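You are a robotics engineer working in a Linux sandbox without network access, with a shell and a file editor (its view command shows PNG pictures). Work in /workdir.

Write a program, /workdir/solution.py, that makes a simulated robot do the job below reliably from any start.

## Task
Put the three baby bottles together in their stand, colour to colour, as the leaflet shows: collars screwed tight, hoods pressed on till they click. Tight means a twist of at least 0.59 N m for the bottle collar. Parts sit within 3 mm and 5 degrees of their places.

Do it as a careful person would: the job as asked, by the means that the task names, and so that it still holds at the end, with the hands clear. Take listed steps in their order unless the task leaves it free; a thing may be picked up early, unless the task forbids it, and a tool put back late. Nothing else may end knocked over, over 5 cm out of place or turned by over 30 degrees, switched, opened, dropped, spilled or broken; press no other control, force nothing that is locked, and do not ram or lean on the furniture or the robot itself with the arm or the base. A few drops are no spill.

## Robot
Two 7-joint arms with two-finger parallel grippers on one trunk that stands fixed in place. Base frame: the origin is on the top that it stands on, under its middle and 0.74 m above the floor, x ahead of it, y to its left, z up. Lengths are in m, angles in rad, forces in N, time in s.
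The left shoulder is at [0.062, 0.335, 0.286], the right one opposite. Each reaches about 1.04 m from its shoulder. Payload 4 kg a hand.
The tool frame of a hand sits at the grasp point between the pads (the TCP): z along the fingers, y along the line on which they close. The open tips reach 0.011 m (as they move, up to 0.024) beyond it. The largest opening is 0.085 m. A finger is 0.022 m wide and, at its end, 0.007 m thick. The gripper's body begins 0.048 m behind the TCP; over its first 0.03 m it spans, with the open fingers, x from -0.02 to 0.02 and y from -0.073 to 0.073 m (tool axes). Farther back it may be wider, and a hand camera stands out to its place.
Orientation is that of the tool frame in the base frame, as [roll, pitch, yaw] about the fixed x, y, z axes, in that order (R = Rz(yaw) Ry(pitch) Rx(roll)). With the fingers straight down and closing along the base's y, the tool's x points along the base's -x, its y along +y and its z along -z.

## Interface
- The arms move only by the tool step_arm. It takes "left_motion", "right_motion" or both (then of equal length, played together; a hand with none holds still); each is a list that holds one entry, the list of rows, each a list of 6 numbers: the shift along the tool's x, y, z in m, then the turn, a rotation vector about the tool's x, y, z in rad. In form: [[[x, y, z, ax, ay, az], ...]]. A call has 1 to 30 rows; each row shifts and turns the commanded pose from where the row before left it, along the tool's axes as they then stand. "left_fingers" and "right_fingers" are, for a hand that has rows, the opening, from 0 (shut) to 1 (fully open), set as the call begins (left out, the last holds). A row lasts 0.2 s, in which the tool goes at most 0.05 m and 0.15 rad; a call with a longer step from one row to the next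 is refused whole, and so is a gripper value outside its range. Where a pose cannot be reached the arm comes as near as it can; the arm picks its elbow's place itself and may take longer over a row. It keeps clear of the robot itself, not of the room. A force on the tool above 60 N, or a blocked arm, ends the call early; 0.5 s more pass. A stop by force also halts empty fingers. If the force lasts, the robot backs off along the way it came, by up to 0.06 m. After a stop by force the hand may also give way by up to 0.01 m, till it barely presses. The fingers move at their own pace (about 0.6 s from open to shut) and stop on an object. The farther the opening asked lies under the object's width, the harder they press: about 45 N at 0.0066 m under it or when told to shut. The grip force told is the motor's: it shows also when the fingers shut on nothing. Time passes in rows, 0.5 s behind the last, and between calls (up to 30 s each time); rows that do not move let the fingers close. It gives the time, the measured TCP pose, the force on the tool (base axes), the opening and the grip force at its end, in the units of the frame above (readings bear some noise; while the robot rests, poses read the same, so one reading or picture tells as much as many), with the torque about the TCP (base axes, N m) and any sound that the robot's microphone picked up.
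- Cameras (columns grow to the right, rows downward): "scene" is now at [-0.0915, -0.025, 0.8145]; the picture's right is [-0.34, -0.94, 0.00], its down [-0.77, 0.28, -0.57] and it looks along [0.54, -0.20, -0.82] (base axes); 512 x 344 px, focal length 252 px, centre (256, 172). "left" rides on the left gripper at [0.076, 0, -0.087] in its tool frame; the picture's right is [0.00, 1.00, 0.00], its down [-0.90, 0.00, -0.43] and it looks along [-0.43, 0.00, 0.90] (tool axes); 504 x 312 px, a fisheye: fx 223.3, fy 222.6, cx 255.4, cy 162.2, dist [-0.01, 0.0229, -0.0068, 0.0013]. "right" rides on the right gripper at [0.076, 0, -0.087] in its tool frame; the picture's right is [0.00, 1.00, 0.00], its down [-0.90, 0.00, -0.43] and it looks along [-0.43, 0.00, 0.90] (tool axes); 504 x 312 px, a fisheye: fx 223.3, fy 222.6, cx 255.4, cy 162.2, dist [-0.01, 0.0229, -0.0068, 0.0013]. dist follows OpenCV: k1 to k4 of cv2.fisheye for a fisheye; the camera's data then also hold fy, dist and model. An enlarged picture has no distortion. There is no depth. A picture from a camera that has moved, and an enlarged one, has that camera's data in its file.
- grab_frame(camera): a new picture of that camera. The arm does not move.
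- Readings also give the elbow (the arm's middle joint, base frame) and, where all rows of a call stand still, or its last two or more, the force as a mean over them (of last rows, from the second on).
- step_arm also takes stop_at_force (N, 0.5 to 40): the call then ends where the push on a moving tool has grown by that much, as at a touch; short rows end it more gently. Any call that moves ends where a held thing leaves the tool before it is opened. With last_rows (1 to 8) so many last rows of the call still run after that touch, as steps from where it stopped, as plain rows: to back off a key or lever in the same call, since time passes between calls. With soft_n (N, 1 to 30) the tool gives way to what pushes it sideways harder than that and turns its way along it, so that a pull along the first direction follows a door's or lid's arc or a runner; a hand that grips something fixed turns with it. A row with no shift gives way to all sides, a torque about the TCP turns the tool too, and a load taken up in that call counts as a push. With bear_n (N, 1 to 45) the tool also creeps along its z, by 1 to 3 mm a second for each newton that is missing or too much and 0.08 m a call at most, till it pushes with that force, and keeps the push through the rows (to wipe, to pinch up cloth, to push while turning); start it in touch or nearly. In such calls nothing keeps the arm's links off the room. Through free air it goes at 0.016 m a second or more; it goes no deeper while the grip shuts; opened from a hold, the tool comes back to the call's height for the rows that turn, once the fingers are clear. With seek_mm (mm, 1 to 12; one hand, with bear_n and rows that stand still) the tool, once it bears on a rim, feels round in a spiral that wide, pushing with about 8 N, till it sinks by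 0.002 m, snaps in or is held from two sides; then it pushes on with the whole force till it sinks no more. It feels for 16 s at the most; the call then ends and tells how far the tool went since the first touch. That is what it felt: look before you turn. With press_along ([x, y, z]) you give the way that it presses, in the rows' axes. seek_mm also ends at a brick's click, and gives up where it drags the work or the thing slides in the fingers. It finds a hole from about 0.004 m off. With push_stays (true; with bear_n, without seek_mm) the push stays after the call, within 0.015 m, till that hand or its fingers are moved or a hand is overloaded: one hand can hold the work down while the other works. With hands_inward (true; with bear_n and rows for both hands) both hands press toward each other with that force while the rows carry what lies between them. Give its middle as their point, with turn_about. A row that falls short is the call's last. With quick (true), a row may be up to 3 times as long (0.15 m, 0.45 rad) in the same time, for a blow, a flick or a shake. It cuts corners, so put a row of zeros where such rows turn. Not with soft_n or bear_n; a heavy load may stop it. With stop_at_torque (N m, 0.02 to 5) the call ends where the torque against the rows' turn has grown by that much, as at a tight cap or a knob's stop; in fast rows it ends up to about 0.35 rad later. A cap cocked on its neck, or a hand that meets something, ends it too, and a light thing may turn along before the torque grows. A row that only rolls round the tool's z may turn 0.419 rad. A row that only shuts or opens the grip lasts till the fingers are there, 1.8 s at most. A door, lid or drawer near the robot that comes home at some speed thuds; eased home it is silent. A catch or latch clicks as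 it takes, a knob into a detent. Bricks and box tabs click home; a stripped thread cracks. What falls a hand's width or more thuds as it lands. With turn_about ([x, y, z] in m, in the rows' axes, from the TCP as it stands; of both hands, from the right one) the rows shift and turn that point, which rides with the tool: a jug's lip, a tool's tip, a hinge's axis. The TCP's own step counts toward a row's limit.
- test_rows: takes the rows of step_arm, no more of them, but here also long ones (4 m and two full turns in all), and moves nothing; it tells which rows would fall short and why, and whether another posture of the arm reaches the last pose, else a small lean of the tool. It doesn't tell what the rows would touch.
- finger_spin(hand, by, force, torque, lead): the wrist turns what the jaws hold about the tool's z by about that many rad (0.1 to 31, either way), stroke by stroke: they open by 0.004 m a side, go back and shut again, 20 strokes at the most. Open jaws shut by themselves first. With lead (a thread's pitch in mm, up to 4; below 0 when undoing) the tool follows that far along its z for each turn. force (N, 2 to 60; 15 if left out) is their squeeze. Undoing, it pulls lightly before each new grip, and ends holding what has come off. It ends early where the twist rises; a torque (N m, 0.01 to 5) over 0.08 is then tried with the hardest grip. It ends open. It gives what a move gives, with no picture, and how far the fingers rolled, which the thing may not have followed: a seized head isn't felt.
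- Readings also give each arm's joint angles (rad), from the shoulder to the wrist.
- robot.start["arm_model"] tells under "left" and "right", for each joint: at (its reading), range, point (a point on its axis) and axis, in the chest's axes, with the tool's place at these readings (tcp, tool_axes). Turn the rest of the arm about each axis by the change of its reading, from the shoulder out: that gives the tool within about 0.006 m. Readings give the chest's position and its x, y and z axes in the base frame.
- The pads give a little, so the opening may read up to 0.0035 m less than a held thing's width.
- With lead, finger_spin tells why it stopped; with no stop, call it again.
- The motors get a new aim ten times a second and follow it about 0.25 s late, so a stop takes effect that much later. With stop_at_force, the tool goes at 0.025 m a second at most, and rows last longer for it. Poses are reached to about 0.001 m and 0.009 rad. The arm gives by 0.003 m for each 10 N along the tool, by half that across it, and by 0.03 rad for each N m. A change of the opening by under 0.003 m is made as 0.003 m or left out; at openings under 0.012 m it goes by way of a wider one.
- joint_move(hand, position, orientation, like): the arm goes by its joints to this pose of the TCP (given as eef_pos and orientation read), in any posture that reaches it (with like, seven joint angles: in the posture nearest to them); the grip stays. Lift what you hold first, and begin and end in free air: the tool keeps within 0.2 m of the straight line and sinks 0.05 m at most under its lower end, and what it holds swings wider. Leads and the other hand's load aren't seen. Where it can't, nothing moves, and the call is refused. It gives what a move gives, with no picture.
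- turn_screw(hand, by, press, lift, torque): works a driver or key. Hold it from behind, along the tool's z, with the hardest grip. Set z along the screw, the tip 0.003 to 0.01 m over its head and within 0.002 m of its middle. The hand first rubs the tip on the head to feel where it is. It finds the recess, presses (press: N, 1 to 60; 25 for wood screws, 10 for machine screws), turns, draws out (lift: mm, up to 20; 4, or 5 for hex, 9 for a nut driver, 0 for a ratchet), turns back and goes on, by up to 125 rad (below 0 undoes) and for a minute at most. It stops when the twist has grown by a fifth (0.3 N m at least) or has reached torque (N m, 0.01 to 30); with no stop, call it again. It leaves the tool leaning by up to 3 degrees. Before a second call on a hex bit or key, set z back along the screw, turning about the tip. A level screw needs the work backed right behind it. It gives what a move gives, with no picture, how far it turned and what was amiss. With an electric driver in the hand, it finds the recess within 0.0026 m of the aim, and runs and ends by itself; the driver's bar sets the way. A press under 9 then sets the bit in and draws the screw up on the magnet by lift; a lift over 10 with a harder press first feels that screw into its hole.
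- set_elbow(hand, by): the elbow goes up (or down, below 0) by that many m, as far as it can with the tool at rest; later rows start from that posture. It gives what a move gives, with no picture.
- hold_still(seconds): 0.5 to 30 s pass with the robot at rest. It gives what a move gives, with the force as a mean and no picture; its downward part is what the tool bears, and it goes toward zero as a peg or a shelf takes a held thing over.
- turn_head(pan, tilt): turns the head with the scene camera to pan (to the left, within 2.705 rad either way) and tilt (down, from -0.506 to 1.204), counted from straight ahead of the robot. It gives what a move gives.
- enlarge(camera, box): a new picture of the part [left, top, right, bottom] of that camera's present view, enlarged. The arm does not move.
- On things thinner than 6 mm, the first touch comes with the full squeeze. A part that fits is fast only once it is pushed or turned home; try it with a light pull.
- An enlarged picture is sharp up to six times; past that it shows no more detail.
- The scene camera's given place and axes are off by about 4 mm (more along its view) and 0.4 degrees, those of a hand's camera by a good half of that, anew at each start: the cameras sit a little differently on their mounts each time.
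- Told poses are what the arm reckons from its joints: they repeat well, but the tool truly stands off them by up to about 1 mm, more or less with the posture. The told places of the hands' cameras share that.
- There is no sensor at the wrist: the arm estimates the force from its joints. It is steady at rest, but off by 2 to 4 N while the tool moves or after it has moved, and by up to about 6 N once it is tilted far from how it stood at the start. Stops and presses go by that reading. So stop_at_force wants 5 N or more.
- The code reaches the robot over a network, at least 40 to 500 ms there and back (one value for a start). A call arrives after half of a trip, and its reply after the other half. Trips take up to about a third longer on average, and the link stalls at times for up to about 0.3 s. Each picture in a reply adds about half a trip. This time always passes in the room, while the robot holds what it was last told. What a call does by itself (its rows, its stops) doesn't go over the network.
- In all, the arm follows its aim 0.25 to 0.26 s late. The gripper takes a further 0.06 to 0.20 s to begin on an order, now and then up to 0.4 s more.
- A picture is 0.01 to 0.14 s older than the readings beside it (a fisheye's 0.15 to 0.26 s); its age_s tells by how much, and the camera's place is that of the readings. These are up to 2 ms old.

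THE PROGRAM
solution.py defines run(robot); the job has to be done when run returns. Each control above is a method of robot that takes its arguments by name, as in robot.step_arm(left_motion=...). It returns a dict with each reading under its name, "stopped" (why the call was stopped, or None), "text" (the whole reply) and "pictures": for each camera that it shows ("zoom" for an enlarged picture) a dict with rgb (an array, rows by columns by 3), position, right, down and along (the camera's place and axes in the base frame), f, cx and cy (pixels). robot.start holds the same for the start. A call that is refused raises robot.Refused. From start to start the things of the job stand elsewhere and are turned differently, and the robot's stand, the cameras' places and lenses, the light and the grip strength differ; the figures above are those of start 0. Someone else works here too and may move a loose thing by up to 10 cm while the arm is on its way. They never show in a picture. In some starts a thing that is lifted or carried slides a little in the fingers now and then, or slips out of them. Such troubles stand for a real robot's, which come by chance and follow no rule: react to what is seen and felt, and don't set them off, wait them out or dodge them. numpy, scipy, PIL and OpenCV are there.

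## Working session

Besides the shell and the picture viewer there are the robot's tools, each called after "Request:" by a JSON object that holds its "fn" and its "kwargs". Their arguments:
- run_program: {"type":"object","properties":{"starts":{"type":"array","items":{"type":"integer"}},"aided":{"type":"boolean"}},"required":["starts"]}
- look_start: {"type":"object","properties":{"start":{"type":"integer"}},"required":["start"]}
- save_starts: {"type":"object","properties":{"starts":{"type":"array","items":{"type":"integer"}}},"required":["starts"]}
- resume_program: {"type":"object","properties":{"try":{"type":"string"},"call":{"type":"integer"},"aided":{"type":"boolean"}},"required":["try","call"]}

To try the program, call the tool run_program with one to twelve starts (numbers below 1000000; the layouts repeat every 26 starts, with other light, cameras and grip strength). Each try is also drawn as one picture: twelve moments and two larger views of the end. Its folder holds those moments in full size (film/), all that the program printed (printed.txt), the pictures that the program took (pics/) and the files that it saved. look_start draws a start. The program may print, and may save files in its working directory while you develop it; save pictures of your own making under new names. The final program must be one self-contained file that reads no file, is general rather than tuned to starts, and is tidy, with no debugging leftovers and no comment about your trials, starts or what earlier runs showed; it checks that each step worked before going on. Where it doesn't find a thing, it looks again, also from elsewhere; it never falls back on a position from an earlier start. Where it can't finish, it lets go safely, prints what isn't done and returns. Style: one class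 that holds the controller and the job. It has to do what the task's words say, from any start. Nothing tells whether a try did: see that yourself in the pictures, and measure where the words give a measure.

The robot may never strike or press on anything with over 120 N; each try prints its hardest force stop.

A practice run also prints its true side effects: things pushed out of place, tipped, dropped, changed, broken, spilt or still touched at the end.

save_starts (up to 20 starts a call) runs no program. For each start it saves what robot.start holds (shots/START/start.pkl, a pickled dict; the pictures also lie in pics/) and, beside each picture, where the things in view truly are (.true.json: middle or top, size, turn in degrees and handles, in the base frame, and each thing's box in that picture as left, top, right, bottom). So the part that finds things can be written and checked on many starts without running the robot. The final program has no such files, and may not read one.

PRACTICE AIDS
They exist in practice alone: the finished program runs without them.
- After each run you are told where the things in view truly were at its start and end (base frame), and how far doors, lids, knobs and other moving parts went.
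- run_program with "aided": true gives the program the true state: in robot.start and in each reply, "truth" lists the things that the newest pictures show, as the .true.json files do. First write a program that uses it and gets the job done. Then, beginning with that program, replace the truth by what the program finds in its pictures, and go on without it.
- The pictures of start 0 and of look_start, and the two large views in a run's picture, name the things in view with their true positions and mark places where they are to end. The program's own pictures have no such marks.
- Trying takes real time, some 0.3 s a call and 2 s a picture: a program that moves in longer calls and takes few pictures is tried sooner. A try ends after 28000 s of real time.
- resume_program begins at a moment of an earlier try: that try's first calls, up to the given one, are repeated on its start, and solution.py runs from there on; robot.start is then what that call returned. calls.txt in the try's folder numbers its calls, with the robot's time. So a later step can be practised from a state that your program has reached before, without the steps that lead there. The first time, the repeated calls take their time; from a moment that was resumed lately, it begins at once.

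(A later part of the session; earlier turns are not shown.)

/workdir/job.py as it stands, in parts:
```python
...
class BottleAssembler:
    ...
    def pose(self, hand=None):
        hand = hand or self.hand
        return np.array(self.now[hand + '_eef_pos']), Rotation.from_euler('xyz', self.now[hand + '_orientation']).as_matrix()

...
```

Request:
{"fn": "run_program", "kwargs": {"starts": [520,521,522,523,524,525,526,527,528,529,530,531]}}

```text
start 520: the program ran to its end; ended at 805 s after 432 calls; force stops 0; side effects: none; picture: runs/039_start520/film.png
truly, at the start (base frame, m): bottle stand middle [0.62, -0.129, 0.017], turned -2.0 degrees; baby bottle middle [0.888, -0.186, 0.055], turned -145.0 degrees; bottle teat middle [0.691, -0.246, 0.021], turned -16.0 degrees; baby bottle middle [0.582, -0.246, 0.055], turned -159.0 degrees; bottle teat middle [0.667, -0.022, 0.021], turned -94.0 degrees; baby bottle middle [0.799, -0.141, 0.055], turned 64.0 degrees; bottle collar middle [0.263, -0.255, 0.009], turned -45.0 degrees; bottle hood middle [0.436, -0.151, 0.022], turned 85.0 degrees; bottle collar middle [0.441, -0.068, 0.009], turned 20.0 degrees; bottle hood middle [0.246, -0.114, 0.022], turned -140.0 degrees; bottle collar middle [0.341, 0.058, 0.009], turned -179.0 degrees; bottle hood middle [0.362, -0.206, 0.022], turned 56.0 degrees; bottle leaflet middle [0.665, 0.14, 0.133], turned 6.0 degrees
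truly, at the end (base frame, m): bottle stand middle [0.62, -0.129, 0.017], turned -2.0 degrees; baby bottle middle [0.538, -0.127, 0.061], turned -176.0 degrees; baby bottle middle [0.62, -0.129, 0.061], turned -170.0 degrees; bottle teat middle [0.538, -0.126, 0.129], turned -114.0 degrees; baby bottle middle [0.702, -0.132, 0.061], turned 53.0 degrees; bottle collar middle [0.538, -0.127, 0.111], turned 138.0 degrees; bottle hood middle [0.538, -0.127, 0.136], turned 76.0 degrees; bottle collar middle [0.62, -0.129, 0.111], turned 69.0 degrees; bottle hood middle [0.62, -0.129, 0.136], turned -170.0 degrees; bottle collar middle [0.702, -0.132, 0.111], turned -88.0 degrees; bottle hood middle [0.702, -0.132, 0.136], turned 49.0 degrees
All three bottles are put together.
real 1099s ['++', '++', '++']

start 521: the program ran to its end; ended at 842 s after 486 calls; force stops 0; side effects: none; picture: runs/039_start521/film.png
truly, at the start (base frame, m): bottle stand middle [0.218, -0.056, 0.017], turned -88.0 degrees; baby bottle middle [0.231, -0.388, 0.055], turned 173.0 degrees; bottle teat middle [0.31, -0.159, 0.021], turned 179.0 degrees; baby bottle middle [0.202, -0.263, 0.055], turned -56.0 degrees; bottle teat middle [0.121, -0.208, 0.021], turned -8.0 degrees; baby bottle middle [0.327, -0.255, 0.055], turned -92.0 degrees; bottle teat middle [0.023, -0.243, 0.021], turned -95.0 degrees; bottle collar middle [0.031, 0.178, 0.009], turned -41.0 degrees; bottle hood middle [0.117, 0.047, 0.022], turned 77.0 degrees; bottle collar middle [0.265, 0.227, 0.009], turned 92.0 degrees; bottle hood middle [0.383, 0.15, 0.022], turned -91.0 degrees; bottle collar middle [0.216, 0.157, 0.009], turned -106.0 degrees; bottle hood middle [0.138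, 0.164, 0.022], turned 130.0 degrees; bottle leaflet middle [0.477, -0.186, 0.133], turned -93.0 degrees; mirror pane middle [0.36, -0.638, 0.093], turned 0.0 degrees
truly, at the end (base frame, m): bottle stand middle [0.218, -0.055, 0.017], turned -88.0 degrees; baby bottle middle [0.215, 0.028, 0.061], turned 178.0 degrees; bottle teat middle [0.214, 0.027, 0.129], turned 75.0 degrees; baby bottle middle [0.219, -0.055, 0.061], turned -103.0 degrees; bottle teat middle [0.218, -0.054, 0.129], turned -147.0 degrees; baby bottle middle [0.222, -0.137, 0.061], turned -110.0 degrees; bottle collar middle [0.215, 0.028, 0.111], turned 18.0 degrees; bottle hood middle [0.215, 0.028, 0.136], turned 102.0 degrees; bottle collar middle [0.219, -0.055, 0.111], turned -166.0 degrees; bottle hood middle [0.219, -0.055, 0.136], turned -89.0 degrees; bottle collar middle [0.222, -0.137, 0.111], turned 66.0 degrees; bottle hood middle [0.222, -0.137, 0.136], turned 101.0 degrees
All three bottles are put together.
real 1193s ['+--+', '-++', '++']

start 522: the program ran to its end; ended at 896 s after 516 calls; force stops 0; side effects: none; picture: runs/039_start522/film.png
truly, at the start (base frame, m): bottle stand middle [0.429, 0.206, 0.017], turned 54.0 degrees; baby bottle middle [0.481, 0.431, 0.055], turned 161.0 degrees; bottle teat middle [0.535, 0.352, 0.021], turned -149.0 degrees; baby bottle middle [0.372, 0.338, 0.055], turned -101.0 degrees; bottle teat middle [0.603, 0.413, 0.021], turned 78.0 degrees; baby bottle middle [0.739, 0.298, 0.055], turned 108.0 degrees; bottle teat middle [0.675, 0.181, 0.021], turned -148.0 degrees; bottle collar middle [0.279, -0.083, 0.009], turned 74.0 degrees; bottle hood middle [0.231, 0.034, 0.022], turned 135.0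 degrees; bottle collar middle [0.217, 0.127, 0.009], turned 49.0 degrees; bottle hood middle [0.082, 0.107, 0.022], turned 71.0 degrees; bottle collar middle [0.155, 0.192, 0.009], turned -85.0 degrees; bottle hood middle [0.404, -0.018, 0.022], turned 142.0 degrees; bottle leaflet middle [0.292, 0.506, 0.133], turned 38.0 degrees
truly, at the end (base frame, m): bottle stand middle [0.427, 0.204, 0.017], turned 55.0 degrees; baby bottle middle [0.38, 0.136, 0.061], turned 90.0 degrees; bottle teat middle [0.474, 0.272, 0.129], turned 175.0 degrees; baby bottle middle [0.428, 0.204, 0.061], turned -102.0 degrees; bottle teat middle [0.428, 0.204, 0.129], turned 32.0 degrees; baby bottle middle [0.474, 0.272, 0.061], turned 117.0 degrees; bottle teat middle [0.38, 0.136, 0.129], turned 160.0 degrees; bottle collar middle [0.38, 0.136, 0.111], turned -84.0 degrees; bottle hood middle [0.38, 0.136, 0.136], turned 166.0 degrees; bottle collar middle [0.428, 0.204, 0.111], turned -172.0 degrees; bottle hood middle [0.428, 0.204, 0.136], turned 38.0 degrees; bottle collar middle [0.474, 0.272, 0.111], turned 49.0 degrees; bottle hood middle [0.474, 0.272, 0.136], turned -172.0 degrees
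All three bottles are put together.
real 1245s ['the pink collar is not w@20', '--++', '++', '++']

start 523: the program ran to its end; ended at 1210 s after 579 calls; force stops 0; side effects: none; picture: runs/039_start523/film.png
truly, at the start (base frame, m): bottle stand middle [0.238, -0.18, 0.017], turned -90.0 degrees; baby bottle middle [0.151, -0.218, 0.055], turned 177.0 degrees; bottle teat middle [0.125, -0.042, 0.021], turned 133.0 degrees; baby bottle middle [0.332, -0.358, 0.055], turned -172.0 degrees; bottle teat middle [0.194, -0.016, 0.021], turned 153.0 degrees; baby bottle middle [0.021, -0.227, 0.055], turned -72.0 degrees; bottle teat middle [0.06, -0.095, 0.021], turned -130.0 degrees; bottle collar middle [0.232, 0.306, 0.009], turned 167.0 degrees; bottle hood middle [0.154, 0.064, 0.022], turned -105.0 degrees; bottle collar middle [0.464, 0.245, 0.009], turned -47.0 degrees; bottle hood middle [0.31, 0.102, 0.022], turned 131.0 degrees; bottle collar middle [0.032, 0.175, 0.009], turned -16.0 degrees; bottle hood middle [0.266, 0.206, 0.022], turned 31.0 degrees; bottle leaflet middle [0.492, -0.141, 0.133], turned -93.0 degrees; mirror pane middle [0.36, -0.588, 0.093], turned 0.0 degrees; slotted block middle [0.36, -0.59, 0.015], turned 0.0 degrees
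truly, at the end (base frame, m): bottle stand middle [0.239, -0.177, 0.017], turned -89.0 degrees; baby bottle middle [0.238, -0.096, 0.061], turned 104.0 degrees; bottle teat middle [0.238, -0.096, 0.129], turned 99.0 degrees; baby bottle middle [0.238, -0.178, 0.061], turned 45.0 degrees; bottle teat middle [0.238, -0.178, 0.129], turned -26.0 degrees; baby bottle middle [0.239, -0.259, 0.061], turned 150.0 degrees; bottle collar middle [0.238, -0.096, 0.111], turned -53.0 degrees; bottle hood middle [0.238, -0.096, 0.136], turned -101.0 degrees; bottle collar middle [0.238, -0.178, 0.111], turned -75.0 degrees; bottle hood middle [0.238, -0.178, 0.136], turned 104.0 degrees; bottle collar middle [0.239, -0.259, 0.111], turned -129.0 degrees; bottle hood middle [0.239, -0.259, 0.136], turned -164.0 degrees
All three bottles are put together.
real 1594s ['teat slid -5', 'collar slid 3', '+-----', '++', '++', 'a move was stopped: stop@524']

start 524: the program ran to its end; ended at 852 s after 469 calls; force stops 0; side effects: none; picture: runs/039_start524/film.png
truly, at the start (base frame, m): bottle stand middle [0.581, -0.094, 0.017], turned 17.0 degrees; baby bottle middle [0.631, -0.302, 0.055], turned 90.0 degrees; bottle teat middle [0.371, -0.233, 0.021], turned 73.0 degrees; baby bottle middle [0.852, -0.079, 0.055], turned -92.0 degrees; bottle teat middle [0.557, -0.21, 0.021], turned -49.0 degrees; baby bottle middle [0.78, -0.069, 0.055], turned 99.0 degrees; bottle teat middle [0.767, -0.273, 0.021], turned 151.0 degrees; bottle collar middle [0.337, 0.02, 0.009], turned 59.0 degrees; bottle hood middle [0.41, -0.333, 0.022], turned -161.0 degrees; bottle collar middle [0.398, -0.15, 0.009], turned -80.0 degrees; bottle hood middle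 [0.435, -0.247, 0.022], turned 171.0 degrees; bottle collar middle [0.521, -0.293, 0.009], turned -26.0 degrees; bottle hood middle [0.313, -0.304, 0.022], turned 145.0 degrees; bottle leaflet middle [0.647, 0.159, 0.133], turned 3.0 degrees
truly, at the end (base frame, m): bottle stand middle [0.577, -0.093, 0.017], turned 19.0 degrees; baby bottle middle [0.501, -0.12, 0.061], turned 106.0 degrees; bottle teat middle [0.501, -0.12, 0.129], turned 78.0 degrees; baby bottle middle [0.578, -0.094, 0.061], turned -128.0 degrees; bottle teat middle [0.577, -0.094, 0.129], turned -42.0 degrees; baby bottle middle [0.655, -0.066, 0.061], turned 75.0 degrees; bottle teat middle [0.655, -0.067, 0.129], turned 149.0 degrees; bottle collar middle [0.501, -0.12, 0.111], turned 167.0 degrees; bottle hood middle [0.501, -0.12, 0.136], turned -131.0 degrees; bottle collar middle [0.578, -0.094, 0.111], turned 31.0 degrees; bottle hood middle [0.578, -0.094, 0.136], turned 175.0 degrees; bottle collar middle [0.655, -0.066, 0.111], turned 137.0 degrees; bottle hood middle [0.655, -0.066, 0.136], turned 163.0 degrees
All three bottles are put together.
real 1199s ['the amber teat is not wh@129', '++', '++', '++']

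start 525: the program ran to its end; ended at 827 s after 432 calls; force stops 0; side effects: none; picture: runs/039_start525/film.png
truly, at the start (base frame, m): bottle stand middle [0.299, 0.583, 0.017], turned 75.0 degrees; baby bottle middle [0.346, 0.855, 0.055], turned -1.0 degrees; bottle teat middle [0.328, 0.783, 0.021], turned -173.0 degrees; baby bottle middle [0.478, 0.55, 0.055], turned 173.0 degrees; bottle teat middle [0.508, 0.635, 0.021], turned -101.0 degrees; baby bottle middle [0.259, 0.793, 0.055], turned 157.0 degrees; bottle teat middle [0.412, 0.65, 0.021], turned -134.0 degrees; bottle collar middle [0.193, 0.36, 0.009], turned 52.0 degrees; bottle hood middle [0.334, 0.324, 0.022], turned -63.0 degrees; bottle collar middle [0.484, 0.244, 0.009], turned 3.0 degrees; bottle hood middle [0.23, 0.248, 0.022], turned -43.0 degrees; bottle collar middle [0.477, 0.411, 0.009], turned 30.0 degrees; bottle hood middle [0.556, 0.351, 0.022], turned -8.0 degrees; bottle leaflet middle [0.05, 0.641, 0.133], turned 86.0 degrees
truly, at the end (base frame, m): bottle stand middle [0.299, 0.581, 0.017], turned 76.0 degrees; baby bottle middle [0.279, 0.501, 0.061], turned -43.0 degrees; bottle teat middle [0.279, 0.501, 0.129], turned 147.0 degrees; baby bottle middle [0.299, 0.581, 0.061], turned 162.0 degrees; bottle teat middle [0.299, 0.581, 0.129], turned -120.0 degrees; baby bottle middle [0.32, 0.661, 0.061], turned 132.0 degrees; bottle teat middle [0.32, 0.661, 0.129], turned -125.0 degrees; bottle collar middle [0.279, 0.501, 0.111], turned -118.0 degrees; bottle hood middle [0.279, 0.501, 0.136], turned -24.0 degrees; bottle collar middle [0.299, 0.581, 0.111], turned -163.0 degrees; bottle hood middle [0.299, 0.581, 0.136], turned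 38.0 degrees; bottle collar middle [0.32, 0.661, 0.111], turned -135.0 degrees; bottle hood middle [0.32, 0.661, 0.136], turned 42.0 degrees
All three bottles are put together.
real 1115s ['+-+', '++', '++']

start 526: the program ran to its end; ended at 844 s after 465 calls; force stops 0; side effects: none; picture: runs/039_start526/film.png
truly, at the start (base frame, m): bottle stand middle [0.215, -0.04, 0.017], turned -90.0 degrees; baby bottle middle [0.186, -0.333, 0.055], turned 175.0 degrees; bottle teat middle [0.136, -0.061, 0.021], turned -21.0 degrees; baby bottle middle [0.32, -0.055, 0.055], turned -161.0 degrees; bottle teat middle [0.072, -0.082, 0.021], turned 30.0 degrees; baby bottle middle [0.263, -0.262, 0.055], turned -65.0 degrees; bottle teat middle [0.052, -0.179, 0.021], turned -15.0 degrees; bottle collar middle [0.023, 0.193, 0.009], turned 179.0 degrees; bottle hood middle [0.206, 0.18, 0.022], turned -75.0 degrees; bottle collar middle [0.309, 0.219, 0.009], turned -21.0 degrees; bottle hood middle [0.148, 0.254, 0.022], turned 156.0 degrees; bottle collar middle [0.301, 0.312, 0.009], turned -74.0 degrees; bottle hood middle [0.115, 0.118, 0.022], turned -69.0 degrees; bottle leaflet middle [0.475, 0.024, 0.133], turned -87.0 degrees
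truly, at the end (base frame, m): bottle stand middle [0.214, -0.037, 0.017], turned -90.0 degrees; baby bottle middle [0.214, 0.046, 0.061], turned 49.0 degrees; bottle teat middle [0.213, -0.119, 0.129], turned 90.0 degrees; baby bottle middle [0.214, -0.037, 0.061], turned 151.0 degrees; bottle teat middle [0.213, 0.045, 0.129], turned 46.0 degrees; baby bottle middle [0.214, -0.119, 0.061], turned -87.0 degrees; bottle teat middle [0.214, -0.037, 0.129], turned 44.0 degrees; bottle collar middle [0.214, 0.046, 0.111], turned -164.0 degrees; bottle hood middle [0.214, 0.046, 0.136], turned -81.0 degrees; bottle collar middle [0.214, -0.037, 0.111], turned 86.0 degrees; bottle hood middle [0.214, -0.037, 0.136], turned -148.0 degrees; bottle collar middle [0.214, -0.119, 0.111], turned 51.0 degrees; bottle hood middle [0.214, -0.119, 0.136], turned -97.0 degrees
All three bottles are put together.
real 1170s ['++', '++', '++', 'hood slid 3']

start 527: the program ran to its end; ended at 954 s after 530 calls; force stops 0; side effects: none; picture: runs/039_start527/film.png
truly, at the start (base frame, m): bottle stand middle [0.185, 0.34, 0.017], turned 90.0 degrees; baby bottle middle [0.079, 0.459, 0.055], turned 63.0 degrees; bottle teat middle [0.282, 0.4, 0.021], turned 109.0 degrees; baby bottle middle [0.178, 0.525, 0.055], turned -71.0 degrees; bottle teat middle [0.319, 0.493, 0.021], turned 60.0 degrees; baby bottle middle [0.175, 0.652, 0.055], turned 8.0 degrees; bottle teat middle [0.248, 0.529, 0.021], turned 23.0 degrees; bottle collar middle [0.373, 0.299, 0.009], turned 65.0 degrees; bottle hood middle [0.003, 0.126, 0.022], turned 108.0 degrees; bottle collar middle [0.105, 0.203, 0.009], turned 93.0 degrees; bottle hood middle [0.291, 0.194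, 0.022], turned -151.0 degrees; bottle collar middle [0.332, 0.009, 0.009], turned -40.0 degrees; bottle hood middle [0.145, 0.049, 0.022], turned -12.0 degrees
truly, at the end (base frame, m): bottle stand middle [0.188, 0.341, 0.017], turned 91.0 degrees; baby bottle middle [0.19, 0.26, 0.061], turned -53.0 degrees; bottle teat middle [0.189, 0.26, 0.129], turned 46.0 degrees; baby bottle middle [0.189, 0.341, 0.061], turned -149.0 degrees; bottle teat middle [0.186, 0.424, 0.129], turned 41.0 degrees; baby bottle middle [0.187, 0.424, 0.061], turned 24.0 degrees; bottle teat middle [0.189, 0.341, 0.129], turned -52.0 degrees; bottle collar middle [0.19, 0.26, 0.111], turned -178.0 degrees; bottle hood middle [0.19, 0.26, 0.136], turned 31.0 degrees; bottle collar middle [0.189, 0.341, 0.111], turned -52.0 degrees; bottle hood middle [0.189, 0.341, 0.136], turned 126.0 degrees; bottle collar middle [0.187, 0.424, 0.111], turned 179.0 degrees; bottle hood middle [0.187, 0.424, 0.136], turned 94.0 degrees
All three bottles are put together.
real 1254s ['++', '++', '+-+']

start 528: the program ran to its end; ended at 1026 s after 568 calls; force stops 0; side effects: none; picture: runs/039_start528/film.png
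truly, at the start (base frame, m): bottle stand middle [0.544, -0.131, 0.017], turned -180.0 degrees; baby bottle middle [0.754, -0.026, 0.055], turned 44.0 degrees; bottle teat middle [0.28, -0.138, 0.021], turned -137.0 degrees; baby bottle middle [0.757, -0.188, 0.055], turned 26.0 degrees; bottle teat middle [0.664, -0.234, 0.021], turned -78.0 degrees; baby bottle middle [0.473, -0.244, 0.055], turned -42.0 degrees; bottle teat middle [0.608, -0.02, 0.021], turned 81.0 degrees; bottle collar middle [0.186, -0.22, 0.009], turned -47.0 degrees; bottle hood middle [0.264, -0.225, 0.022], turned 168.0 degrees; bottle collar middle [0.192, -0.135, 0.009], turned -129.0 degrees; bottle hood middle [0.115, -0.115, 0.022], turned 9.0 degrees; bottle collar middle [0.499, -0.031, 0.009], turned 115.0 degrees; bottle hood middle [0.251, 0.086, 0.022], turned -86.0 degrees; bottle leaflet middle [0.517, 0.161, 0.133], turned -4.0 degrees
truly, at the end (base frame, m): bottle stand middle [0.542, -0.131, 0.017], turned -180.0 degrees; baby bottle middle [0.624, -0.131, 0.061], turned 6.0 degrees; bottle teat middle [0.542, -0.131, 0.129], turned 97.0 degrees; baby bottle middle [0.543, -0.131, 0.061], turned -68.0 degrees; bottle teat middle [0.461, -0.131, 0.129], turned -85.0 degrees; baby bottle middle [0.46, -0.131, 0.061], turned -40.0 degrees; bottle teat middle [0.624, -0.131, 0.129], turned 33.0 degrees; bottle collar middle [0.624, -0.131, 0.111], turned 97.0 degrees; bottle hood middle [0.624, -0.131, 0.136], turned -151.0 degrees; bottle collar middle [0.543, -0.131, 0.111], turned -64.0 degrees; bottle hood middle [0.543, -0.131, 0.136], turned 47.0 degrees; bottle collar middle [0.46, -0.131, 0.111], turned -143.0 degrees; bottle hood middle [0.46, -0.131, 0.136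], turned 122.0 degrees
All three bottles are put together.
real 1514s ['--++', '-+--+', '-+-+']

start 529: the program ran to its end; ended at 981 s after 527 calls; force stops 0; side effects: none; picture: runs/039_start529/film.png
truly, at the start (base frame, m): bottle stand middle [0.212, -0.055, 0.017], turned -87.0 degrees; baby bottle middle [0.308, -0.324, 0.055], turned -140.0 degrees; bottle teat middle [0.057, -0.199, 0.021], turned 129.0 degrees; baby bottle middle [0.202, -0.265, 0.055], turned -177.0 degrees; bottle teat middle [0.203, 0.143, 0.021], turned 13.0 degrees; baby bottle middle [0.314, -0.138, 0.055], turned 179.0 degrees; bottle teat middle [0.052, 0.119, 0.021], turned 144.0 degrees; bottle collar middle [0.121, 0.076, 0.009], turned -104.0 degrees; bottle hood middle [0.292, 0.136, 0.022], turned 54.0 degrees; bottle collar middle [0.383, 0.192, 0.009], turned 119.0 degrees; bottle hood middle [0.156, 0.295, 0.022], turned 58.0 degrees; bottle collar middle [0.328, 0.053, 0.009], turned 135.0 degrees; bottle hood middle [0.132, 0.185, 0.022], turned 92.0 degrees; bottle leaflet middle [0.506, -0.095, 0.133], turned -86.0 degrees
truly, at the end (base frame, m): bottle stand middle [0.211, -0.054, 0.017], turned -87.0 degrees; baby bottle middle [0.208, 0.028, 0.061], turned -78.0 degrees; baby bottle middle [0.212, -0.053, 0.061], turned -180.0 degrees; bottle teat middle [0.211, -0.053, 0.129], turned -55.0 degrees; baby bottle middle [0.215, -0.136, 0.061], turned 16.0 degrees; bottle collar middle [0.208, 0.028, 0.111], turned -178.0 degrees; bottle hood middle [0.208, 0.028, 0.136], turned 27.0 degrees; bottle collar middle [0.212, -0.053, 0.111], turned -152.0 degrees; bottle hood middle [0.212, -0.053, 0.136], turned 142.0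 degrees; bottle collar middle [0.215, -0.136, 0.111], turned -104.0 degrees; bottle hood middle [0.215, -0.136, 0.136], turned 94.0 degrees
All three bottles are put together.
real 1296s ['a move was stopped: stop@52', 'the bottle is not in the@69', 'teat slid -4', '+-+', '++', '++']

start 530: the program ran to its end; ended at 917 s after 525 calls; force stops 0; side effects: none; picture: runs/039_start530/film.png
truly, at the start (base frame, m): bottle stand middle [0.725, -0.148, 0.017], turned -169.0 degrees; baby bottle middle [0.834, -0.032, 0.055], turned 106.0 degrees; bottle teat middle [0.545, -0.164, 0.021], turned 122.0 degrees; baby bottle middle [0.578, -0.038, 0.055], turned 89.0 degrees; bottle teat middle [0.408, -0.11, 0.021], turned 80.0 degrees; baby bottle middle [0.878, -0.29, 0.055], turned -178.0 degrees; bottle teat middle [0.475, -0.132, 0.021], turned 144.0 degrees; bottle collar middle [0.458, -0.04, 0.009], turned -163.0 degrees; bottle hood middle [0.19, 0.005, 0.022], turned -46.0 degrees; bottle collar middle [0.486, -0.245, 0.009], turned 83.0 degrees; bottle hood middle [0.376, -0.263, 0.022], turned 81.0 degrees; bottle collar middle [0.42, -0.339, 0.009], turned -16.0 degrees; bottle hood middle [0.377, 0.053, 0.022], turned 112.0 degrees; bottle leaflet middle [0.667, 0.15, 0.133], turned 10.0 degrees
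truly, at the end (base frame, m): bottle stand middle [0.723, -0.147, 0.017], turned -167.0 degrees; baby bottle middle [0.803, -0.13, 0.061], turned -2.0 degrees; bottle teat middle [0.804, -0.13, 0.129], turned -27.0 degrees; baby bottle middle [0.723, -0.147, 0.061], turned 60.0 degrees; bottle teat middle [0.643, -0.165, 0.129], turned 43.0 degrees; baby bottle middle [0.643, -0.165, 0.061], turned -180.0 degrees; bottle teat middle [0.723, -0.147, 0.129], turned 118.0 degrees; bottle collar middle [0.803, -0.13, 0.111], turned -135.0 degrees; bottle hood middle [0.803, -0.13, 0.136], turned -138.0 degrees; bottle collar middle [0.723, -0.147, 0.111], turned -124.0 degrees; bottle hood middle [0.723, -0.147, 0.136], turned 82.0 degrees; bottle collar middle [0.643, -0.165, 0.111], turned 163.0 degrees; bottle hood middle [0.643, -0.165, 0.136], turned -26.0 degrees
All three bottles are put together.
real 1331s ['the fingers missed the t@116', '++', '++', '--++']

start 531: the program ran to its end; ended at 1081 s after 556 calls; force stops 0; side effects: none; picture: runs/039_start531/film.png
truly, at the start (base frame, m): bottle stand middle [0.373, -0.498, 0.017], turned 135.0 degrees; baby bottle middle [0.448, -0.42, 0.055], turned -28.0 degrees; bottle teat middle [0.149, -0.034, 0.021], turned 104.0 degrees; baby bottle middle [0.512, -0.339, 0.055], turned 164.0 degrees; bottle teat middle [0.413, -0.231, 0.021], turned 113.0 degrees; baby bottle middle [0.506, -0.485, 0.055], turned 176.0 degrees; bottle teat middle [0.271, -0.521, 0.021], turned -25.0 degrees; bottle collar middle [0.302, -0.125, 0.009], turned 19.0 degrees; bottle hood middle [0.24, -0.185, 0.022], turned -117.0 degrees; bottle collar middle [0.348, -0.332, 0.009], turned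 -87.0 degrees; bottle hood middle [0.229, 0.074, 0.022], turned 132.0 degrees; bottle collar middle [-0.069, -0.167, 0.009], turned 112.0 degrees; bottle hood middle [0.12, -0.155, 0.022], turned -79.0 degrees; bottle leaflet middle [0.541, -0.138, 0.133], turned -45.0 degrees
truly, at the end (base frame, m): bottle stand middle [0.367, -0.494, 0.017], turned 136.0 degrees; baby bottle middle [0.427, -0.552, 0.061], turned -82.0 degrees; bottle teat middle [0.427, -0.551, 0.129], turned -41.0 degrees; baby bottle middle [0.367, -0.495, 0.061], turned 85.0 degrees; bottle teat middle [0.367, -0.495, 0.129], turned 37.0 degrees; baby bottle middle [0.308, -0.437, 0.061], turned 148.0 degrees; bottle teat middle [0.308, -0.437, 0.129], turned 79.0 degrees; bottle collar middle [0.427, -0.552, 0.111], turned 34.0 degrees; bottle hood middle [0.427, -0.552, 0.136], turned -59.0 degrees; bottle collar middle [0.367, -0.495, 0.111], turned -17.0 degrees; bottle hood middle [0.367, -0.495, 0.136], turned 20.0 degrees; bottle collar middle [0.308, -0.437, 0.111], turned 108.0 degrees; bottle hood middle [0.308, -0.437, 0.136], turned -171.0 degrees
All three bottles are put together.
real 1486s ['--++', '+-+', '-++', 'the blue hood is not whe@446', 'the arm fell 52 mm short@512']
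```

```bash
cd /workdir; cat > dev/tl.sh <<'E'
#!/bin/bash
# compact view of tighten steps
sed 's/stopped in row/ST/; s/([a-z]* hand): //; s/the commanded pose.*//; s/the torque grew by the amount asked/TORQ/; s/stops so far: [0-9]*//' $1 | grep -v "REL" | cut -c1-150
E
chmod +x dev/tl.sh; n=$(grep -n "== tighten" runs/039_start523/log.txt | head -1 | cut -d: -f1); dev/tl.sh runs/039_start523/log.txt | awk '/== screw/{k++} k==1' | grep -v "fing=\|FIT" | sed -n '1,400p' | awk '/== tighten/{t=1} t||/torq/' | grep "==\|torq\|tight\|sl4 bear=[23]\|sr4 bear=[23]\|6 bear" | head -70
```

```text
  #185 sl28 bear=24 torq=0.22 p(239.6 -181.2 124.3) y-2.91 t-0.00 F(-1 4 25) T(0.27 0.25 0.07) w47.3 g40
  #193 sl28 bear=24 torq=0.22 p(238.4 -181.6 121.8) y-2.92 t-0.00 F(-2 5 24) T(0.38 0.23 0.03) w47.3 g40
  #201 sl28 bear=24 torq=0.22 p(238.5 -181.7 122.0) y-0.72 t0.01 F(0 1 -0) T(-0.04 0.15 0.02) w47.3 g40 ST 13 TORQ; 
  #206 sl28 bear=24 torq=0.22 p(238.3 -182.0 122.1) y0.97 t-0.00 F(-1 1 0) T(0.02 0.17 -0.11) w47.6 g40 ST 2 TORQ; 
== tighten 26 tilt 0.00
  #210 sl4 bear=26 p(238.0 -182.5 122.2) y0.11 t0.00 F(-1 10 27) T(0.10 0.54 0.04) w46.7 g39
  #211 sl6 bear=26 p(239.0 -174.1 121.9) y0.11 t-0.01 F(-2 1 26) T(0.55 0.12 -0.15) w47.3 g40
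  #219 sl17 bear=26 torq=0.95 p(239.6 -167.7 122.8) y-0.08 t0.01 F(1 0 -1) T(0.29 0.13 -0.08) w47.3 g40 ST 9 TORQ; 
  tight True
== tighten 28 tilt 0.00
  #224 sl4 bear=28 p(237.9 -181.9 121.9) y0.11 t-0.00 F(-3 11 29) T(0.29 0.30 0.01) w47.6 g40
  #225 sl6 bear=28 p(239.0 -175.3 119.8) y0.11 t-0.02 F(-1 -0 25) T(0.43 0.28 0.02) w48.1 g40
  #234 sl17 bear=28 torq=0.92 p(238.6 -166.6 120.1) y-0.38 t0.04 F(-4 -14 28) T(-0.69 0.45 0.34) w46.7 g40
  #235 sl4 bear=28 p(240.7 -174.1 118.6) y-0.39 t0.03 F(-0 2 30) T(0.70 -0.15 -0.06) w46.7 g40
  tight False
== tighten 28 tilt 0.00
  #242 sl4 bear=28 p(239.1 -181.8 122.8) y0.11 t0.01 F(-2 12 28) T(0.22 0.12 -0.23) w46.7 g40
  #243 sl6 bear=28 p(239.6 -174.6 121.1) y0.11 t-0.01 F(-2 1 28) T(0.58 -0.01 0.00) w47.3 g40
  #251 sl17 bear=28 torq=0.9 p(239.0 -166.3 121.6) y-0.37 t0.05 F(-2 -12 27) T(-0.61 0.36 0.38) w47.3 g40
  #252 sl4 bear=28 p(240.1 -175.3 119.8) y-0.38 t0.04 F(-1 2 29) T(0.38 -0.20 -0.04) w47.3 g40
  tight False
== tighten 30 tilt 0.00
  #259 sl4 bear=30 p(239.0 -181.6 121.8) y0.11 t0.00 F(-3 11 31) T(0.29 0.17 -0.08) w46.7 g40
  #260 sl6 bear=30 p(239.6 -174.6 119.8) y0.12 t-0.01 F(-3 1 27) T(0.43 -0.15 0.03) w47.3 g40
  #269 sl17 bear=30 torq=0.85 p(239.5 -166.3 120.1) y-0.38 t0.04 F(-4 -14 30) T(-0.64 0.37 0.38) w47.3 g39
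  #270 sl4 bear=30 p(239.6 -175.6 117.9) y-0.39 t0.04 F(-2 1 31) T(0.44 -0.23 0.03) w47.3 g40
  tight False
== tighten 30 tilt 0.00
  #277 sl4 bear=30 p(238.8 -181.8 122.5) y0.11 t0.00 F(-3 11 30) T(0.40 0.14 0.06) w47.3 g40
  #278 sl6 bear=30 p(238.9 -174.2 120.6) y0.12 t-0.01 F(-3 -0 26) T(0.47 0.00 0.09) w47.6 g40
  #287 sl17 bear=30 torq=0.82 p(238.7 -165.7 120.7) y-0.37 t0.04 F(-3 -15 30) T(-0.55 0.46 0.39) w47.3 g40
  #288 sl4 bear=30 p(238.6 -175.9 118.3) y-0.38 t0.04 F(-2 -1 30) T(0.48 -0.21 -0.12) w47.3 g39
  tight False
== tighten 32 tilt 0.00
  #295 sl4 bear=32 p(239.1 -181.7 121.6) y0.11 t0.00 F(-3 11 31) T(0.45 0.04 0.02) w47.3 g40
  #296 sl6 bear=32 p(238.7 -175.2 118.7) y0.11 t-0.01 F(-4 0 29) T(0.34 -0.09 0.09) w47.6 g40
  #304 sl17 bear=32 torq=0.8 p(239.4 -167.2 118.2) y-0.37 t0.04 F(-4 -13 32) T(-0.34 0.14 0.55) w47.6 g40
  #305 sl4 bear=32 p(239.2 -175.8 116.2) y-0.39 t0.04 F(-3 1 31) T(0.24 -0.24 -0.05) w47.6 g40
  tight False
== go_ready
== confirm p collar(233 307) 1.3 0.0
== put collar pink 0.91 0.00
== review pink 0.91 0.0
```

```bash
cd /workdir && dev/tl.sh runs/039_start523/log.txt | awk '/== screw/{k++} k==1' | sed -n '24,66p'; grep -n "#21[0-9]\|#22[0-1]" runs/039_start523/calls.txt | head -3; sed -n 219,220p runs/039_start523/calls.txt | cut -c1-600
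```

```text
  #200 sl4 bear=24 p(238.9 -182.1 122.7) y1.01 t0.00 F(-4 7 24) T(0.26 0.20 -0.02) w47.3 g40
  #201 sl28 bear=24 torq=0.22 p(238.5 -181.7 122.0) y-0.72 t0.01 F(0 1 -0) T(-0.04 0.15 0.02) w47.3 g40 ST 13 TORQ; 
  #202 sl1 fing=58 p(238.1 -182.1 121.6) y-0.71 t0.01 F(-0 -0 -2) T(-0.03 0.13 0.00) w58.0 g0
  #203 sl24  p(238.5 -181.7 121.7) y0.99 t-0.01 F(0 -1 -2) T(0.23 0.02 -0.05) w58.0 g0
  #204 sl2 fing=30 p(238.6 -181.8 122.1) y1.00 t-0.01 F(0 -1 -1) T(0.20 0.01 -0.07) w47.6 g40
  #205 sl4 bear=24 p(238.7 -182.2 121.9) y1.00 t-0.01 F(-2 6 24) T(0.55 0.10 -0.10) w47.6 g40
  #206 sl28 bear=24 torq=0.22 p(238.3 -182.0 122.1) y0.97 t-0.00 F(-1 1 0) T(0.02 0.17 -0.11) w47.6 g40 ST 2 TORQ; 
  #207 sl1 fing=58 p(239.3 -182.1 121.6) y0.97 t-0.00 F(0 0 -1) T(-0.03 0.09 -0.11) w58.3 g0
== tighten 26 tilt 0.00
  #208 sl13  p(238.1 -181.6 122.3) y0.11 t0.00 F(2 1 -1) T(-0.29 0.47 -0.08) w58.3 g0
  #209 sl2 fing=30 p(238.1 -181.7 122.5) y0.11 t0.00 F(2 1 -0) T(-0.29 0.41 -0.06) w46.7 g40
  #210 sl4 bear=26 p(238.0 -182.5 122.2) y0.11 t0.00 F(-1 10 27) T(0.10 0.54 0.04) w46.7 g39
  #211 sl6 bear=26 p(239.0 -174.1 121.9) y0.11 t-0.01 F(-2 1 26) T(0.55 0.12 -0.15) w47.3 g40
  #212 sl2 bear=26 p(238.9 -173.1 122.0) y0.11 t-0.01 F(-2 -0 26) T(0.38 0.10 -0.14) w47.3 g40
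  #213 sl2 bear=26 p(238.7 -172.4 122.2) y0.11 t-0.01 F(-2 -2 25) T(0.06 0.11 -0.15) w47.3 g40
  #214 sl2 bear=26 p(238.7 -171.7 122.4) y0.11 t-0.01 F(-2 -3 26) T(-0.09 0.15 -0.20) w47.3 g39
  #215 sl2 bear=26 p(238.9 -171.0 122.3) y0.11 t-0.01 F(-2 -5 25) T(-0.34 0.15 -0.19) w47.3 g40
  #216 sl2 bear=26 p(238.9 -170.6 122.3) y0.11 t-0.01 F(-2 -6 26) T(-0.49 0.15 -0.16) w47.3 g40
  #217 sl2 bear=26 p(238.8 -169.4 122.3) y0.11 t-0.01 F(-2 -9 24) T(-0.73 0.15 -0.17) w47.3 g40
  #218 sl2 bear=26 p(238.8 -168.9 122.4) y0.11 t-0.01 F(-1 -10 25) T(-0.79 0.14 -0.10) w47.3 g40
  #219 sl17 bear=26 torq=0.95 p(239.6 -167.7 122.8) y-0.08 t0.01 F(1 0 -1) T(0.29 0.13 -0.08) w47.3 g40 ST 9 TORQ; 
  #220 sl1 fing=56 p(238.9 -168.0 122.0) y-0.08 t0.01 F(1 -0 -2) T(-0.06 0.10 -0.09) w56.8 g0
  #221 sl4  p(239.0 -181.3 122.4) y-0.08 t0.00 F(0 0 -0) T(-0.01 0.07 -0.08) w56.8 g0
  tight True
== tighten 28 tilt 0.00
  #222 sl13  p(237.7 -181.9 122.0) y0.11 t0.00 F(0 0 -2) T(-0.10 0.11 -0.03) w56.8 g0
  #223 sl2 fing=30 p(237.7 -181.8 122.1) y0.11 t0.00 F(1 1 -1) T(-0.05 0.15 0.01) w47.6 g40
  #224 sl4 bear=28 p(237.9 -181.9 121.9) y0.11 t-0.00 F(-3 11 29) T(0.29 0.30 0.01) w47.6 g40
  #225 sl6 bear=28 p(239.0 -175.3 119.8) y0.11 t-0.02 F(-1 -0 25) T(0.43 0.28 0.02) w48.1 g40
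  #226 sl2 bear=28 p(238.7 -174.9 119.6) y0.11 t-0.01 F(-1 -2 25) T(0.23 0.33 0.03) w48.1 g40
  #227 sl2 bear=28 p(238.8 -174.2 119.8) y0.11 t-0.01 F(-1 -2 28) T(0.15 0.26 0.03) w48.1 g40
  #228 sl2 bear=28 p(238.7 -173.4 120.0) y0.11 t-0.01 F(-0 -4 28) T(-0.03 0.23 -0.01) w48.1 g40
  #229 sl2 bear=28 p(238.7 -173.0 120.1) y0.11 t-0.01 F(-1 -5 27) T(-0.21 0.27 -0.02) w48.1 g40
  #230 sl2 bear=28 p(238.4 -172.3 120.1) y0.11 t-0.01 F(-0 -7 27) T(-0.30 0.16 0.02) w48.1 g39
  #231 sl2 bear=28 p(238.5 -171.5 120.1) y0.11 t-0.01 F(-0 -9 26) T(-0.55 0.09 0.00) w48.1 g40
  #232 sl2 bear=28 p(238.3 -170.8 120.3) y0.11 t-0.01 F(-0 -11 27) T(-0.67 0.13 -0.02) w48.1 g40
  #233 sl2 bear=28 p(238.9 -169.8 120.4) y0.11 t-0.01 F(-0 -12 27) T(-0.82 0.09 0.02) w48.1 g40
  #234 sl17 bear=28 torq=0.92 p(238.6 -166.6 120.1) y-0.38 t0.04 F(-4 -14 28) T(-0.69 0.45 0.34) w46.7 g40
  #235 sl4 bear=28 p(240.7 -174.1 118.6) y-0.39 t0.03 F(-0 2 30) T(0.70 -0.15 -0.06) w46.7 g40
  #236 sl4 bear=5 p(239.9 -173.1 118.2) y-0.39 t0.03 F(1 -3 4) T(-0.27 -0.14 -0.08) w46.7 g39
  #237 sl1 fing=56 p(240.0 -172.8 118.1) y-0.39 t0.03 F(-0 0 -2) T(-0.06 0.01 -0.07) w56.3 g0
  #238 sl3  p(236.0 -178.5 117.1) y-0.39 t-0.02 F(-2 1 -1) T(-0.09 -0.32 -0.11) w56.3 g0
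  #239 sl3  p(238.2 -181.1 121.8) y-0.39 t-0.00 F(-1 -0 -2) T(0.02 -0.06 -0.08) w56.3 g0
219 452.4 s step_arm
220 453.8 s step_arm
```

```bash
cd /workdir && for s in 520 521 522 523 524 525 526 527 528 529 530 531; do echo "-- $s"; dev/tl.sh runs/039_start$s/log.txt | grep "17 bear\|== screw" | sed 's/.*torq=\([0-9.]*\) p([^)]*) y\([-0-9.]*\) t[-0-9.]* F(\([^)]*\)) T([-0-9.]* [-0-9.]* \([-0-9.]*\)) w[0-9.]* g\([0-9]*\)/\1:Tz\4,g\5/; s/ TORQ;//; s/== screw \(.\).*/|\1/; s/ ST /,r/' | tr '\n' ' '; echo; done
```

```text
-- 520
|g 0.95:Tz0.21,g44,r8  0.92:Tz0.20,g44,r8  |b 0.95:Tz-0.10,g44,r7  0.92:Tz0.06,g44,r4  |p 0.95:Tz0.22,g44,r5  0.92:Tz0.15,g44,r14  
-- 521
|b 0.95:Tz0.14,g51,r14  0.92:Tz0.57,g50 0.9:Tz0.58,g51 0.85:Tz0.02,g51,r4  |g 0.95:Tz0.55,g51 0.92:Tz-0.03,g51,r7  0.9:Tz-0.01,g51,r9  |p 0.95:Tz0.06,g51,r15  0.92:Tz-0.04,g51,r8  
-- 522
|p 0.95:Tz0.00,g44 0.92:Tz0.13,g44 0.9:Tz0.09,g45,r16  0.85:Tz0.15,g45,r9  |b 0.95:Tz-0.10,g44,r10  0.92:Tz-0.07,g45,r13  |g 0.95:Tz0.07,g45,r7  0.92:Tz0.12,g45,r10  
-- 523
|b 0.95:Tz-0.08,g40,r9  0.92:Tz0.34,g40 0.9:Tz0.38,g40 0.85:Tz0.38,g39 0.82:Tz0.39,g40 0.8:Tz0.55,g40 |p 0.95:Tz0.10,g40,r7  0.92:Tz0.08,g40,r6  |g 0.95:Tz-0.18,g40,r7  0.92:Tz0.06,g40,r16  
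-- 524
|g 0.95:Tz0.04,g46,r12  0.92:Tz-0.08,g46,r12  |p 0.95:Tz-0.05,g45,r7  0.92:Tz0.04,g46,r9  |b 0.95:Tz0.06,g46,r17  0.92:Tz0.17,g46,r5  
-- 525
|b 0.95:Tz0.00,g39,r8  0.92:Tz0.47,g38 0.9:Tz-0.09,g39,r6  |g 0.95:Tz0.09,g39,r11  0.92:Tz0.13,g38,r11  |p 0.95:Tz-0.02,g39,r15  0.92:Tz0.20,g39,r4  
-- 526
|b 0.95:Tz0.06,g40,r16  0.92:Tz0.13,g40,r14  |g 0.95:Tz0.09,g40,r15  0.92:Tz-0.03,g40,r15  |p 0.95:Tz-0.02,g40,r17  0.92:Tz0.01,g40,r3  
-- 527
|p 0.95:Tz-0.01,g39,r4  0.92:Tz0.18,g39,r7  |g 0.95:Tz-0.13,g39,r16  0.92:Tz-0.03,g39,r7  |b 0.95:Tz-0.13,g39,r15  0.92:Tz0.46,g39 0.9:Tz0.05,g39,r3  
-- 528
|g 0.95:Tz-0.05,g38 0.92:Tz0.02,g38 0.9:Tz-0.02,g38,r7  0.85:Tz-0.09,g38,r7  |b 0.95:Tz0.35,g37 0.92:Tz0.03,g38,r6  0.9:Tz0.58,g38 0.85:Tz0.55,g37 0.82:Tz0.01,g38,r16  |p 0.95:Tz0.55,g38 0.92:Tz0.08,g38,r3  0.9:Tz0.45,g38 0.85:Tz0.09,g37,r4  
-- 529
|g 0.95:Tz0.09,g42,r11  0.92:Tz0.50,g42 0.9:Tz-0.24,g42,r3  |b 0.95:Tz-0.25,g42,r9  0.92:Tz0.03,g42,r7  |p 0.95:Tz0.05,g42,r7  0.92:Tz0.00,g42,r6  
-- 530
|g 0.95:Tz-0.10,g40,r8  0.92:Tz0.06,g41,r8  |b 0.95:Tz0.06,g41,r7  0.92:Tz-0.14,g41,r11  |p 0.95:Tz0.40,g41 0.92:Tz0.12,g41,r17 the arm was blocked;  0.9:Tz-0.08,g41,r17  0.85:Tz0.06,g41,r8  
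-- 531
|b 0.95:Tz0.62,g46 0.92:Tz0.46,g47 0.9:Tz0.16,g46,r9  0.85:Tz0.14,g47,r11  |p 0.95:Tz0.17,g47,r12  0.92:Tz0.52,g47 0.9:Tz0.05,g47,r6  |g 0.95:Tz0.60,g46 0.92:Tz0.03,g47,r8  0.9:Tz0.07,g46,r7  
```

```bash
cd /workdir && for r in runs/038_start41* runs/037_start40[23] runs/031_start24*; do echo "-- $r"; grep "REL\|  tight \|== screw\|17 bear" $r/log.txt | sed 's/.*17 bear.*torq=\([0-9.]*\) .*T([-0-9.]* [-0-9.]* \([-0-9.]*\)).*/[\1 Tz\2]/; s/  REL \([0-9.]*\) bottle.*/\1/; s/  tight True/+/; s/  tight False/-/; s/== screw \(.\).*/|\1/' | uniq | tr '\n' ' '; echo; done
```

```text
-- runs/038_start411
|g 340.0 [0.95 Tz-0.09] + 337.0 [0.92 Tz-0.16] + 331.0 |p 118.0 [0.95 Tz0.27] + 113.0 [0.92 Tz-0.23] + 109.0 |b 37.0 [0.95 Tz0.04] + 30.0 [0.92 Tz0.14] + 29.0 
-- runs/038_start412
|p 65.0 [0.95 Tz0.60] - 58.0 [0.92 Tz-0.04] + 55.0 [0.9 Tz-0.01] + 54.0 |g 356.0 [0.95 Tz0.50] - 352.0 [0.92 Tz-0.02] + 348.0 [0.9 Tz0.34] - 348.0 [0.85 Tz0.01] + 347.0 |b 126.0 [0.95 Tz-0.01] + 118.0 [0.92 Tz0.00] + 115.0 
-- runs/038_start413
|b 17.0 [0.95 Tz0.23] - 348.0 [0.92 Tz0.15] + 326.0 [0.9 Tz0.27] + 322.0 |g 196.0 [0.95 Tz-0.02] + 191.0 [0.92 Tz0.02] + 188.0 |p [0.22 Tz0.12] [0.22 Tz0.13] [0.22 Tz0.10] [0.22 Tz-0.03] [0.22 Tz-0.22] [0.22 Tz-0.06] [0.22 Tz0.03] 201.0 [0.95 Tz0.16] + 196.0 [0.92 Tz0.11] + 193.0 
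-- runs/038_start414
|b 158.0 [0.95 Tz0.05] + 155.0 [0.92 Tz0.45] - 151.0 [0.9 Tz-0.01] + 150.0 |p 194.0 [0.95 Tz0.00] + 188.0 [0.92 Tz-0.04] + 188.0 |g 345.0 [0.95 Tz0.36] - 341.0 [0.92 Tz0.07] + 341.0 [0.9 Tz0.01] + 338.0 
-- runs/037_start402
|g 358.0 [0.95 Tz-0.05] + 355.0 [0.92 Tz0.15] + 350.0 |p 275.0 [0.95 Tz0.04] + 274.0 [0.92 Tz0.38] - 268.0 [0.9 Tz-0.01] + 269.0 |b 93.0 [0.95 Tz0.01] + 87.0 [0.92 Tz-0.01] + 86.0 
-- runs/037_start403
|p 279.0 [0.95 Tz0.08] - 247.0 [0.92 Tz-0.06] + 229.0 [0.9 Tz-0.01] + 225.0 |b 117.0 [0.95 Tz0.05] + 111.0 [0.92 Tz0.23] + 109.0 |g 181.0 [0.95 Tz0.12] + 176.0 [0.92 Tz-0.12] + 173.0 
-- runs/031_start243
|g 104.0 [0.95 Tz0.03] + 101.0 [0.92 Tz0.00] + 97.0 |b 75.0 [0.95 Tz-0.05] + 73.0 [0.92 Tz0.00] - 67.0 [0.9 Tz0.08] + 68.0 |p 124.0 [0.95 Tz0.08] + 119.0 [0.92 Tz0.03] + 116.0 
-- runs/031_start245
|b 255.0 [0.95 Tz0.04] + 251.0 [0.92 Tz0.51] - 248.0 [0.9 Tz0.10] + 247.0 |p 129.0 [0.95 Tz0.10] + 123.0 [0.92 Tz0.18] + 121.0 |g 315.0 [0.95 Tz0.31] - 310.0 [0.92 Tz0.69] - 308.0 [0.9 Tz0.54] - 306.0 [0.85 Tz-0.07] + 306.0 [0.82 Tz-0.07] + 306.0 
-- runs/031_start246
|p 331.0 [0.95 Tz-0.01] + 327.0 [0.92 Tz-0.09] + 322.0 |g 294.0 [0.95 Tz-0.02] + 290.0 [0.92 Tz0.05] + 287.0 |b 84.0 [0.95 Tz-0.07] + 76.0 [0.92 Tz-0.05] + 75.0 
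-- runs/031_start247
|g 183.0 [0.95 Tz0.12] + 178.0 [0.92 Tz0.15] + 175.0 |b 122.0 [0.95 Tz0.14] + 117.0 [0.92 Tz0.13] + 113.0 |p 259.0 [0.95 Tz-0.07] + 253.0 [0.92 Tz0.13] + 250.0 
-- runs/031_start249
|b 195.0 [0.95 Tz0.04] + 191.0 [0.92 Tz0.05] + 186.0 |p 134.0 [0.95 Tz0.21] + 130.0 [0.92 Tz0.10] + 128.0 |g 311.0 [0.95 Tz0.69] - 306.0 [0.92 Tz0.02] + 302.0 [0.9 Tz-0.02] + 301.0 
```

```bash
cd /workdir && ls dev | tr '\n' ' '; ls runs | sed 's/_start.*//' | uniq -c | awk '{printf "%s(%s) ",$2,$1}'; echo; for r in runs/00[1-9]* runs/01[0-4]*; do echo "$r $(wc -l < $r/solution.py) $(head -c 150 $r/solution.py | head -1)"; done | awk '!s[substr($1,1,8)]++' | cut -c1-200; ls *.md *.txt dev/*.md dev/*.txt 2>/dev/null
```

```text
__pycache__ build.py core.py data.py drop.py fitpics.py handpics.py inject.py job_v1.py job_v2.py job_v3.py job_v4.py job_v5.py job_v6.py job_v7.py jobold.py lib.py pic.py pk.py pr.sh shim.py t1.py t_aside.py t_col0.py t_col1.py t_det.py t_edge0.py t_edge1.py t_edge2.py t_edge3.py t_elb2.py t_elbow.py t_follow.py t_gauge.py t_hood.py t_id.py t_leaf.py t_out.py t_out2.py t_out3.py t_plan.py t_reg.py t_rescue.py t_show.py t_slide.py t_took.py t_z.py tight.py tile.py tl.sh v.png vis.py wrap.py 003(1) 004(1) 005(1) 006(1) 007(1) 008(1) 009(1) 010(1) 011(1) 012(1) 013(1) 014(1) 015(1) 016(1) 017(2) 018(12) 019(7) 020(1) 021(2) 022(6) 023(8) 024(2) 025(4) 026(6) 030(4) 031(10) 032(2) 033(12) 035(1) 036(1) 037(4) 038(4) 039(12) 
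runs/003_start6 13 import numpy as np, os, sys, time
runs/004_start8 18 import sys; sys.path.insert(0,'/workdir/dev')
runs/005_start8 30 import sys; sys.path.insert(0,'/workdir/dev')
runs/006_start8 19 import sys; sys.path.insert(0,'/workdir/dev')
runs/007_start8 12 import sys; sys.path.insert(0,'/workdir/dev')
runs/008_start8 15 import sys; sys.path.insert(0,'/workdir/dev')
runs/009_start8 17 import sys; sys.path.insert(0,'/workdir/dev')
runs/010_start8 19 import sys; sys.path.insert(0,'/workdir/dev')
runs/011_start8 23 import sys; sys.path.insert(0,'/workdir/dev')
runs/012_start8 18 import sys; sys.path.insert(0,'/workdir/dev')
runs/013_start8 20 import sys; sys.path.insert(0,'/workdir/dev')
runs/014_start8 28 import sys; sys.path.insert(0,'/workdir/dev')
```

```bash
cd /workdir; cat dev/tight.py | head -40
```

```text
import sys,re
for d in sys.argv[1:]:
    L=open(d+'/log.txt').read().split('\n'); print(d)
    for i,l in enumerate(L):
        if l.startswith('== tighten'):
            j=next(k for k in range(i,len(L)) if L[k].startswith('  tight') or L[k].startswith('== rec'))
            B=L[i:j]; k=[n for n,x in enumerate(B) if '17 bear' in x]
            if not k: continue
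            k=k[0]; g=lambda x,p:(re.search(p,x) or [0,''])[1]
            print(' ',l[11:],'rel',g(L[i-1],r'REL (\S+)'),'->',g(L[j+1],r'REL (\S+)'),'bot',g(L[i-1],r'bottle (\S+)'),'->',g(L[j+1],r'bottle (\S+)'),'pushes',sum('2 bear' in x for x in B),'w',g(B[k],r' w(\S+ g\d+)'),'F',g(B[k-1],r'F(\(.*?\))'),'Tz',g(B[k-1],r'T\(.* (\S+?)\)'),'->',g(B[k],r'F(\(.*?\))'),g(B[k],r'T\(.* (\S+?)\) w'),'dz',round(float(g(B[k],r'p\(.*? (\S+)\)'))-float(g(B[k-1],r'p\(.*? (\S+)\)')),1),g(B[k],r'(row \d+)'))
```

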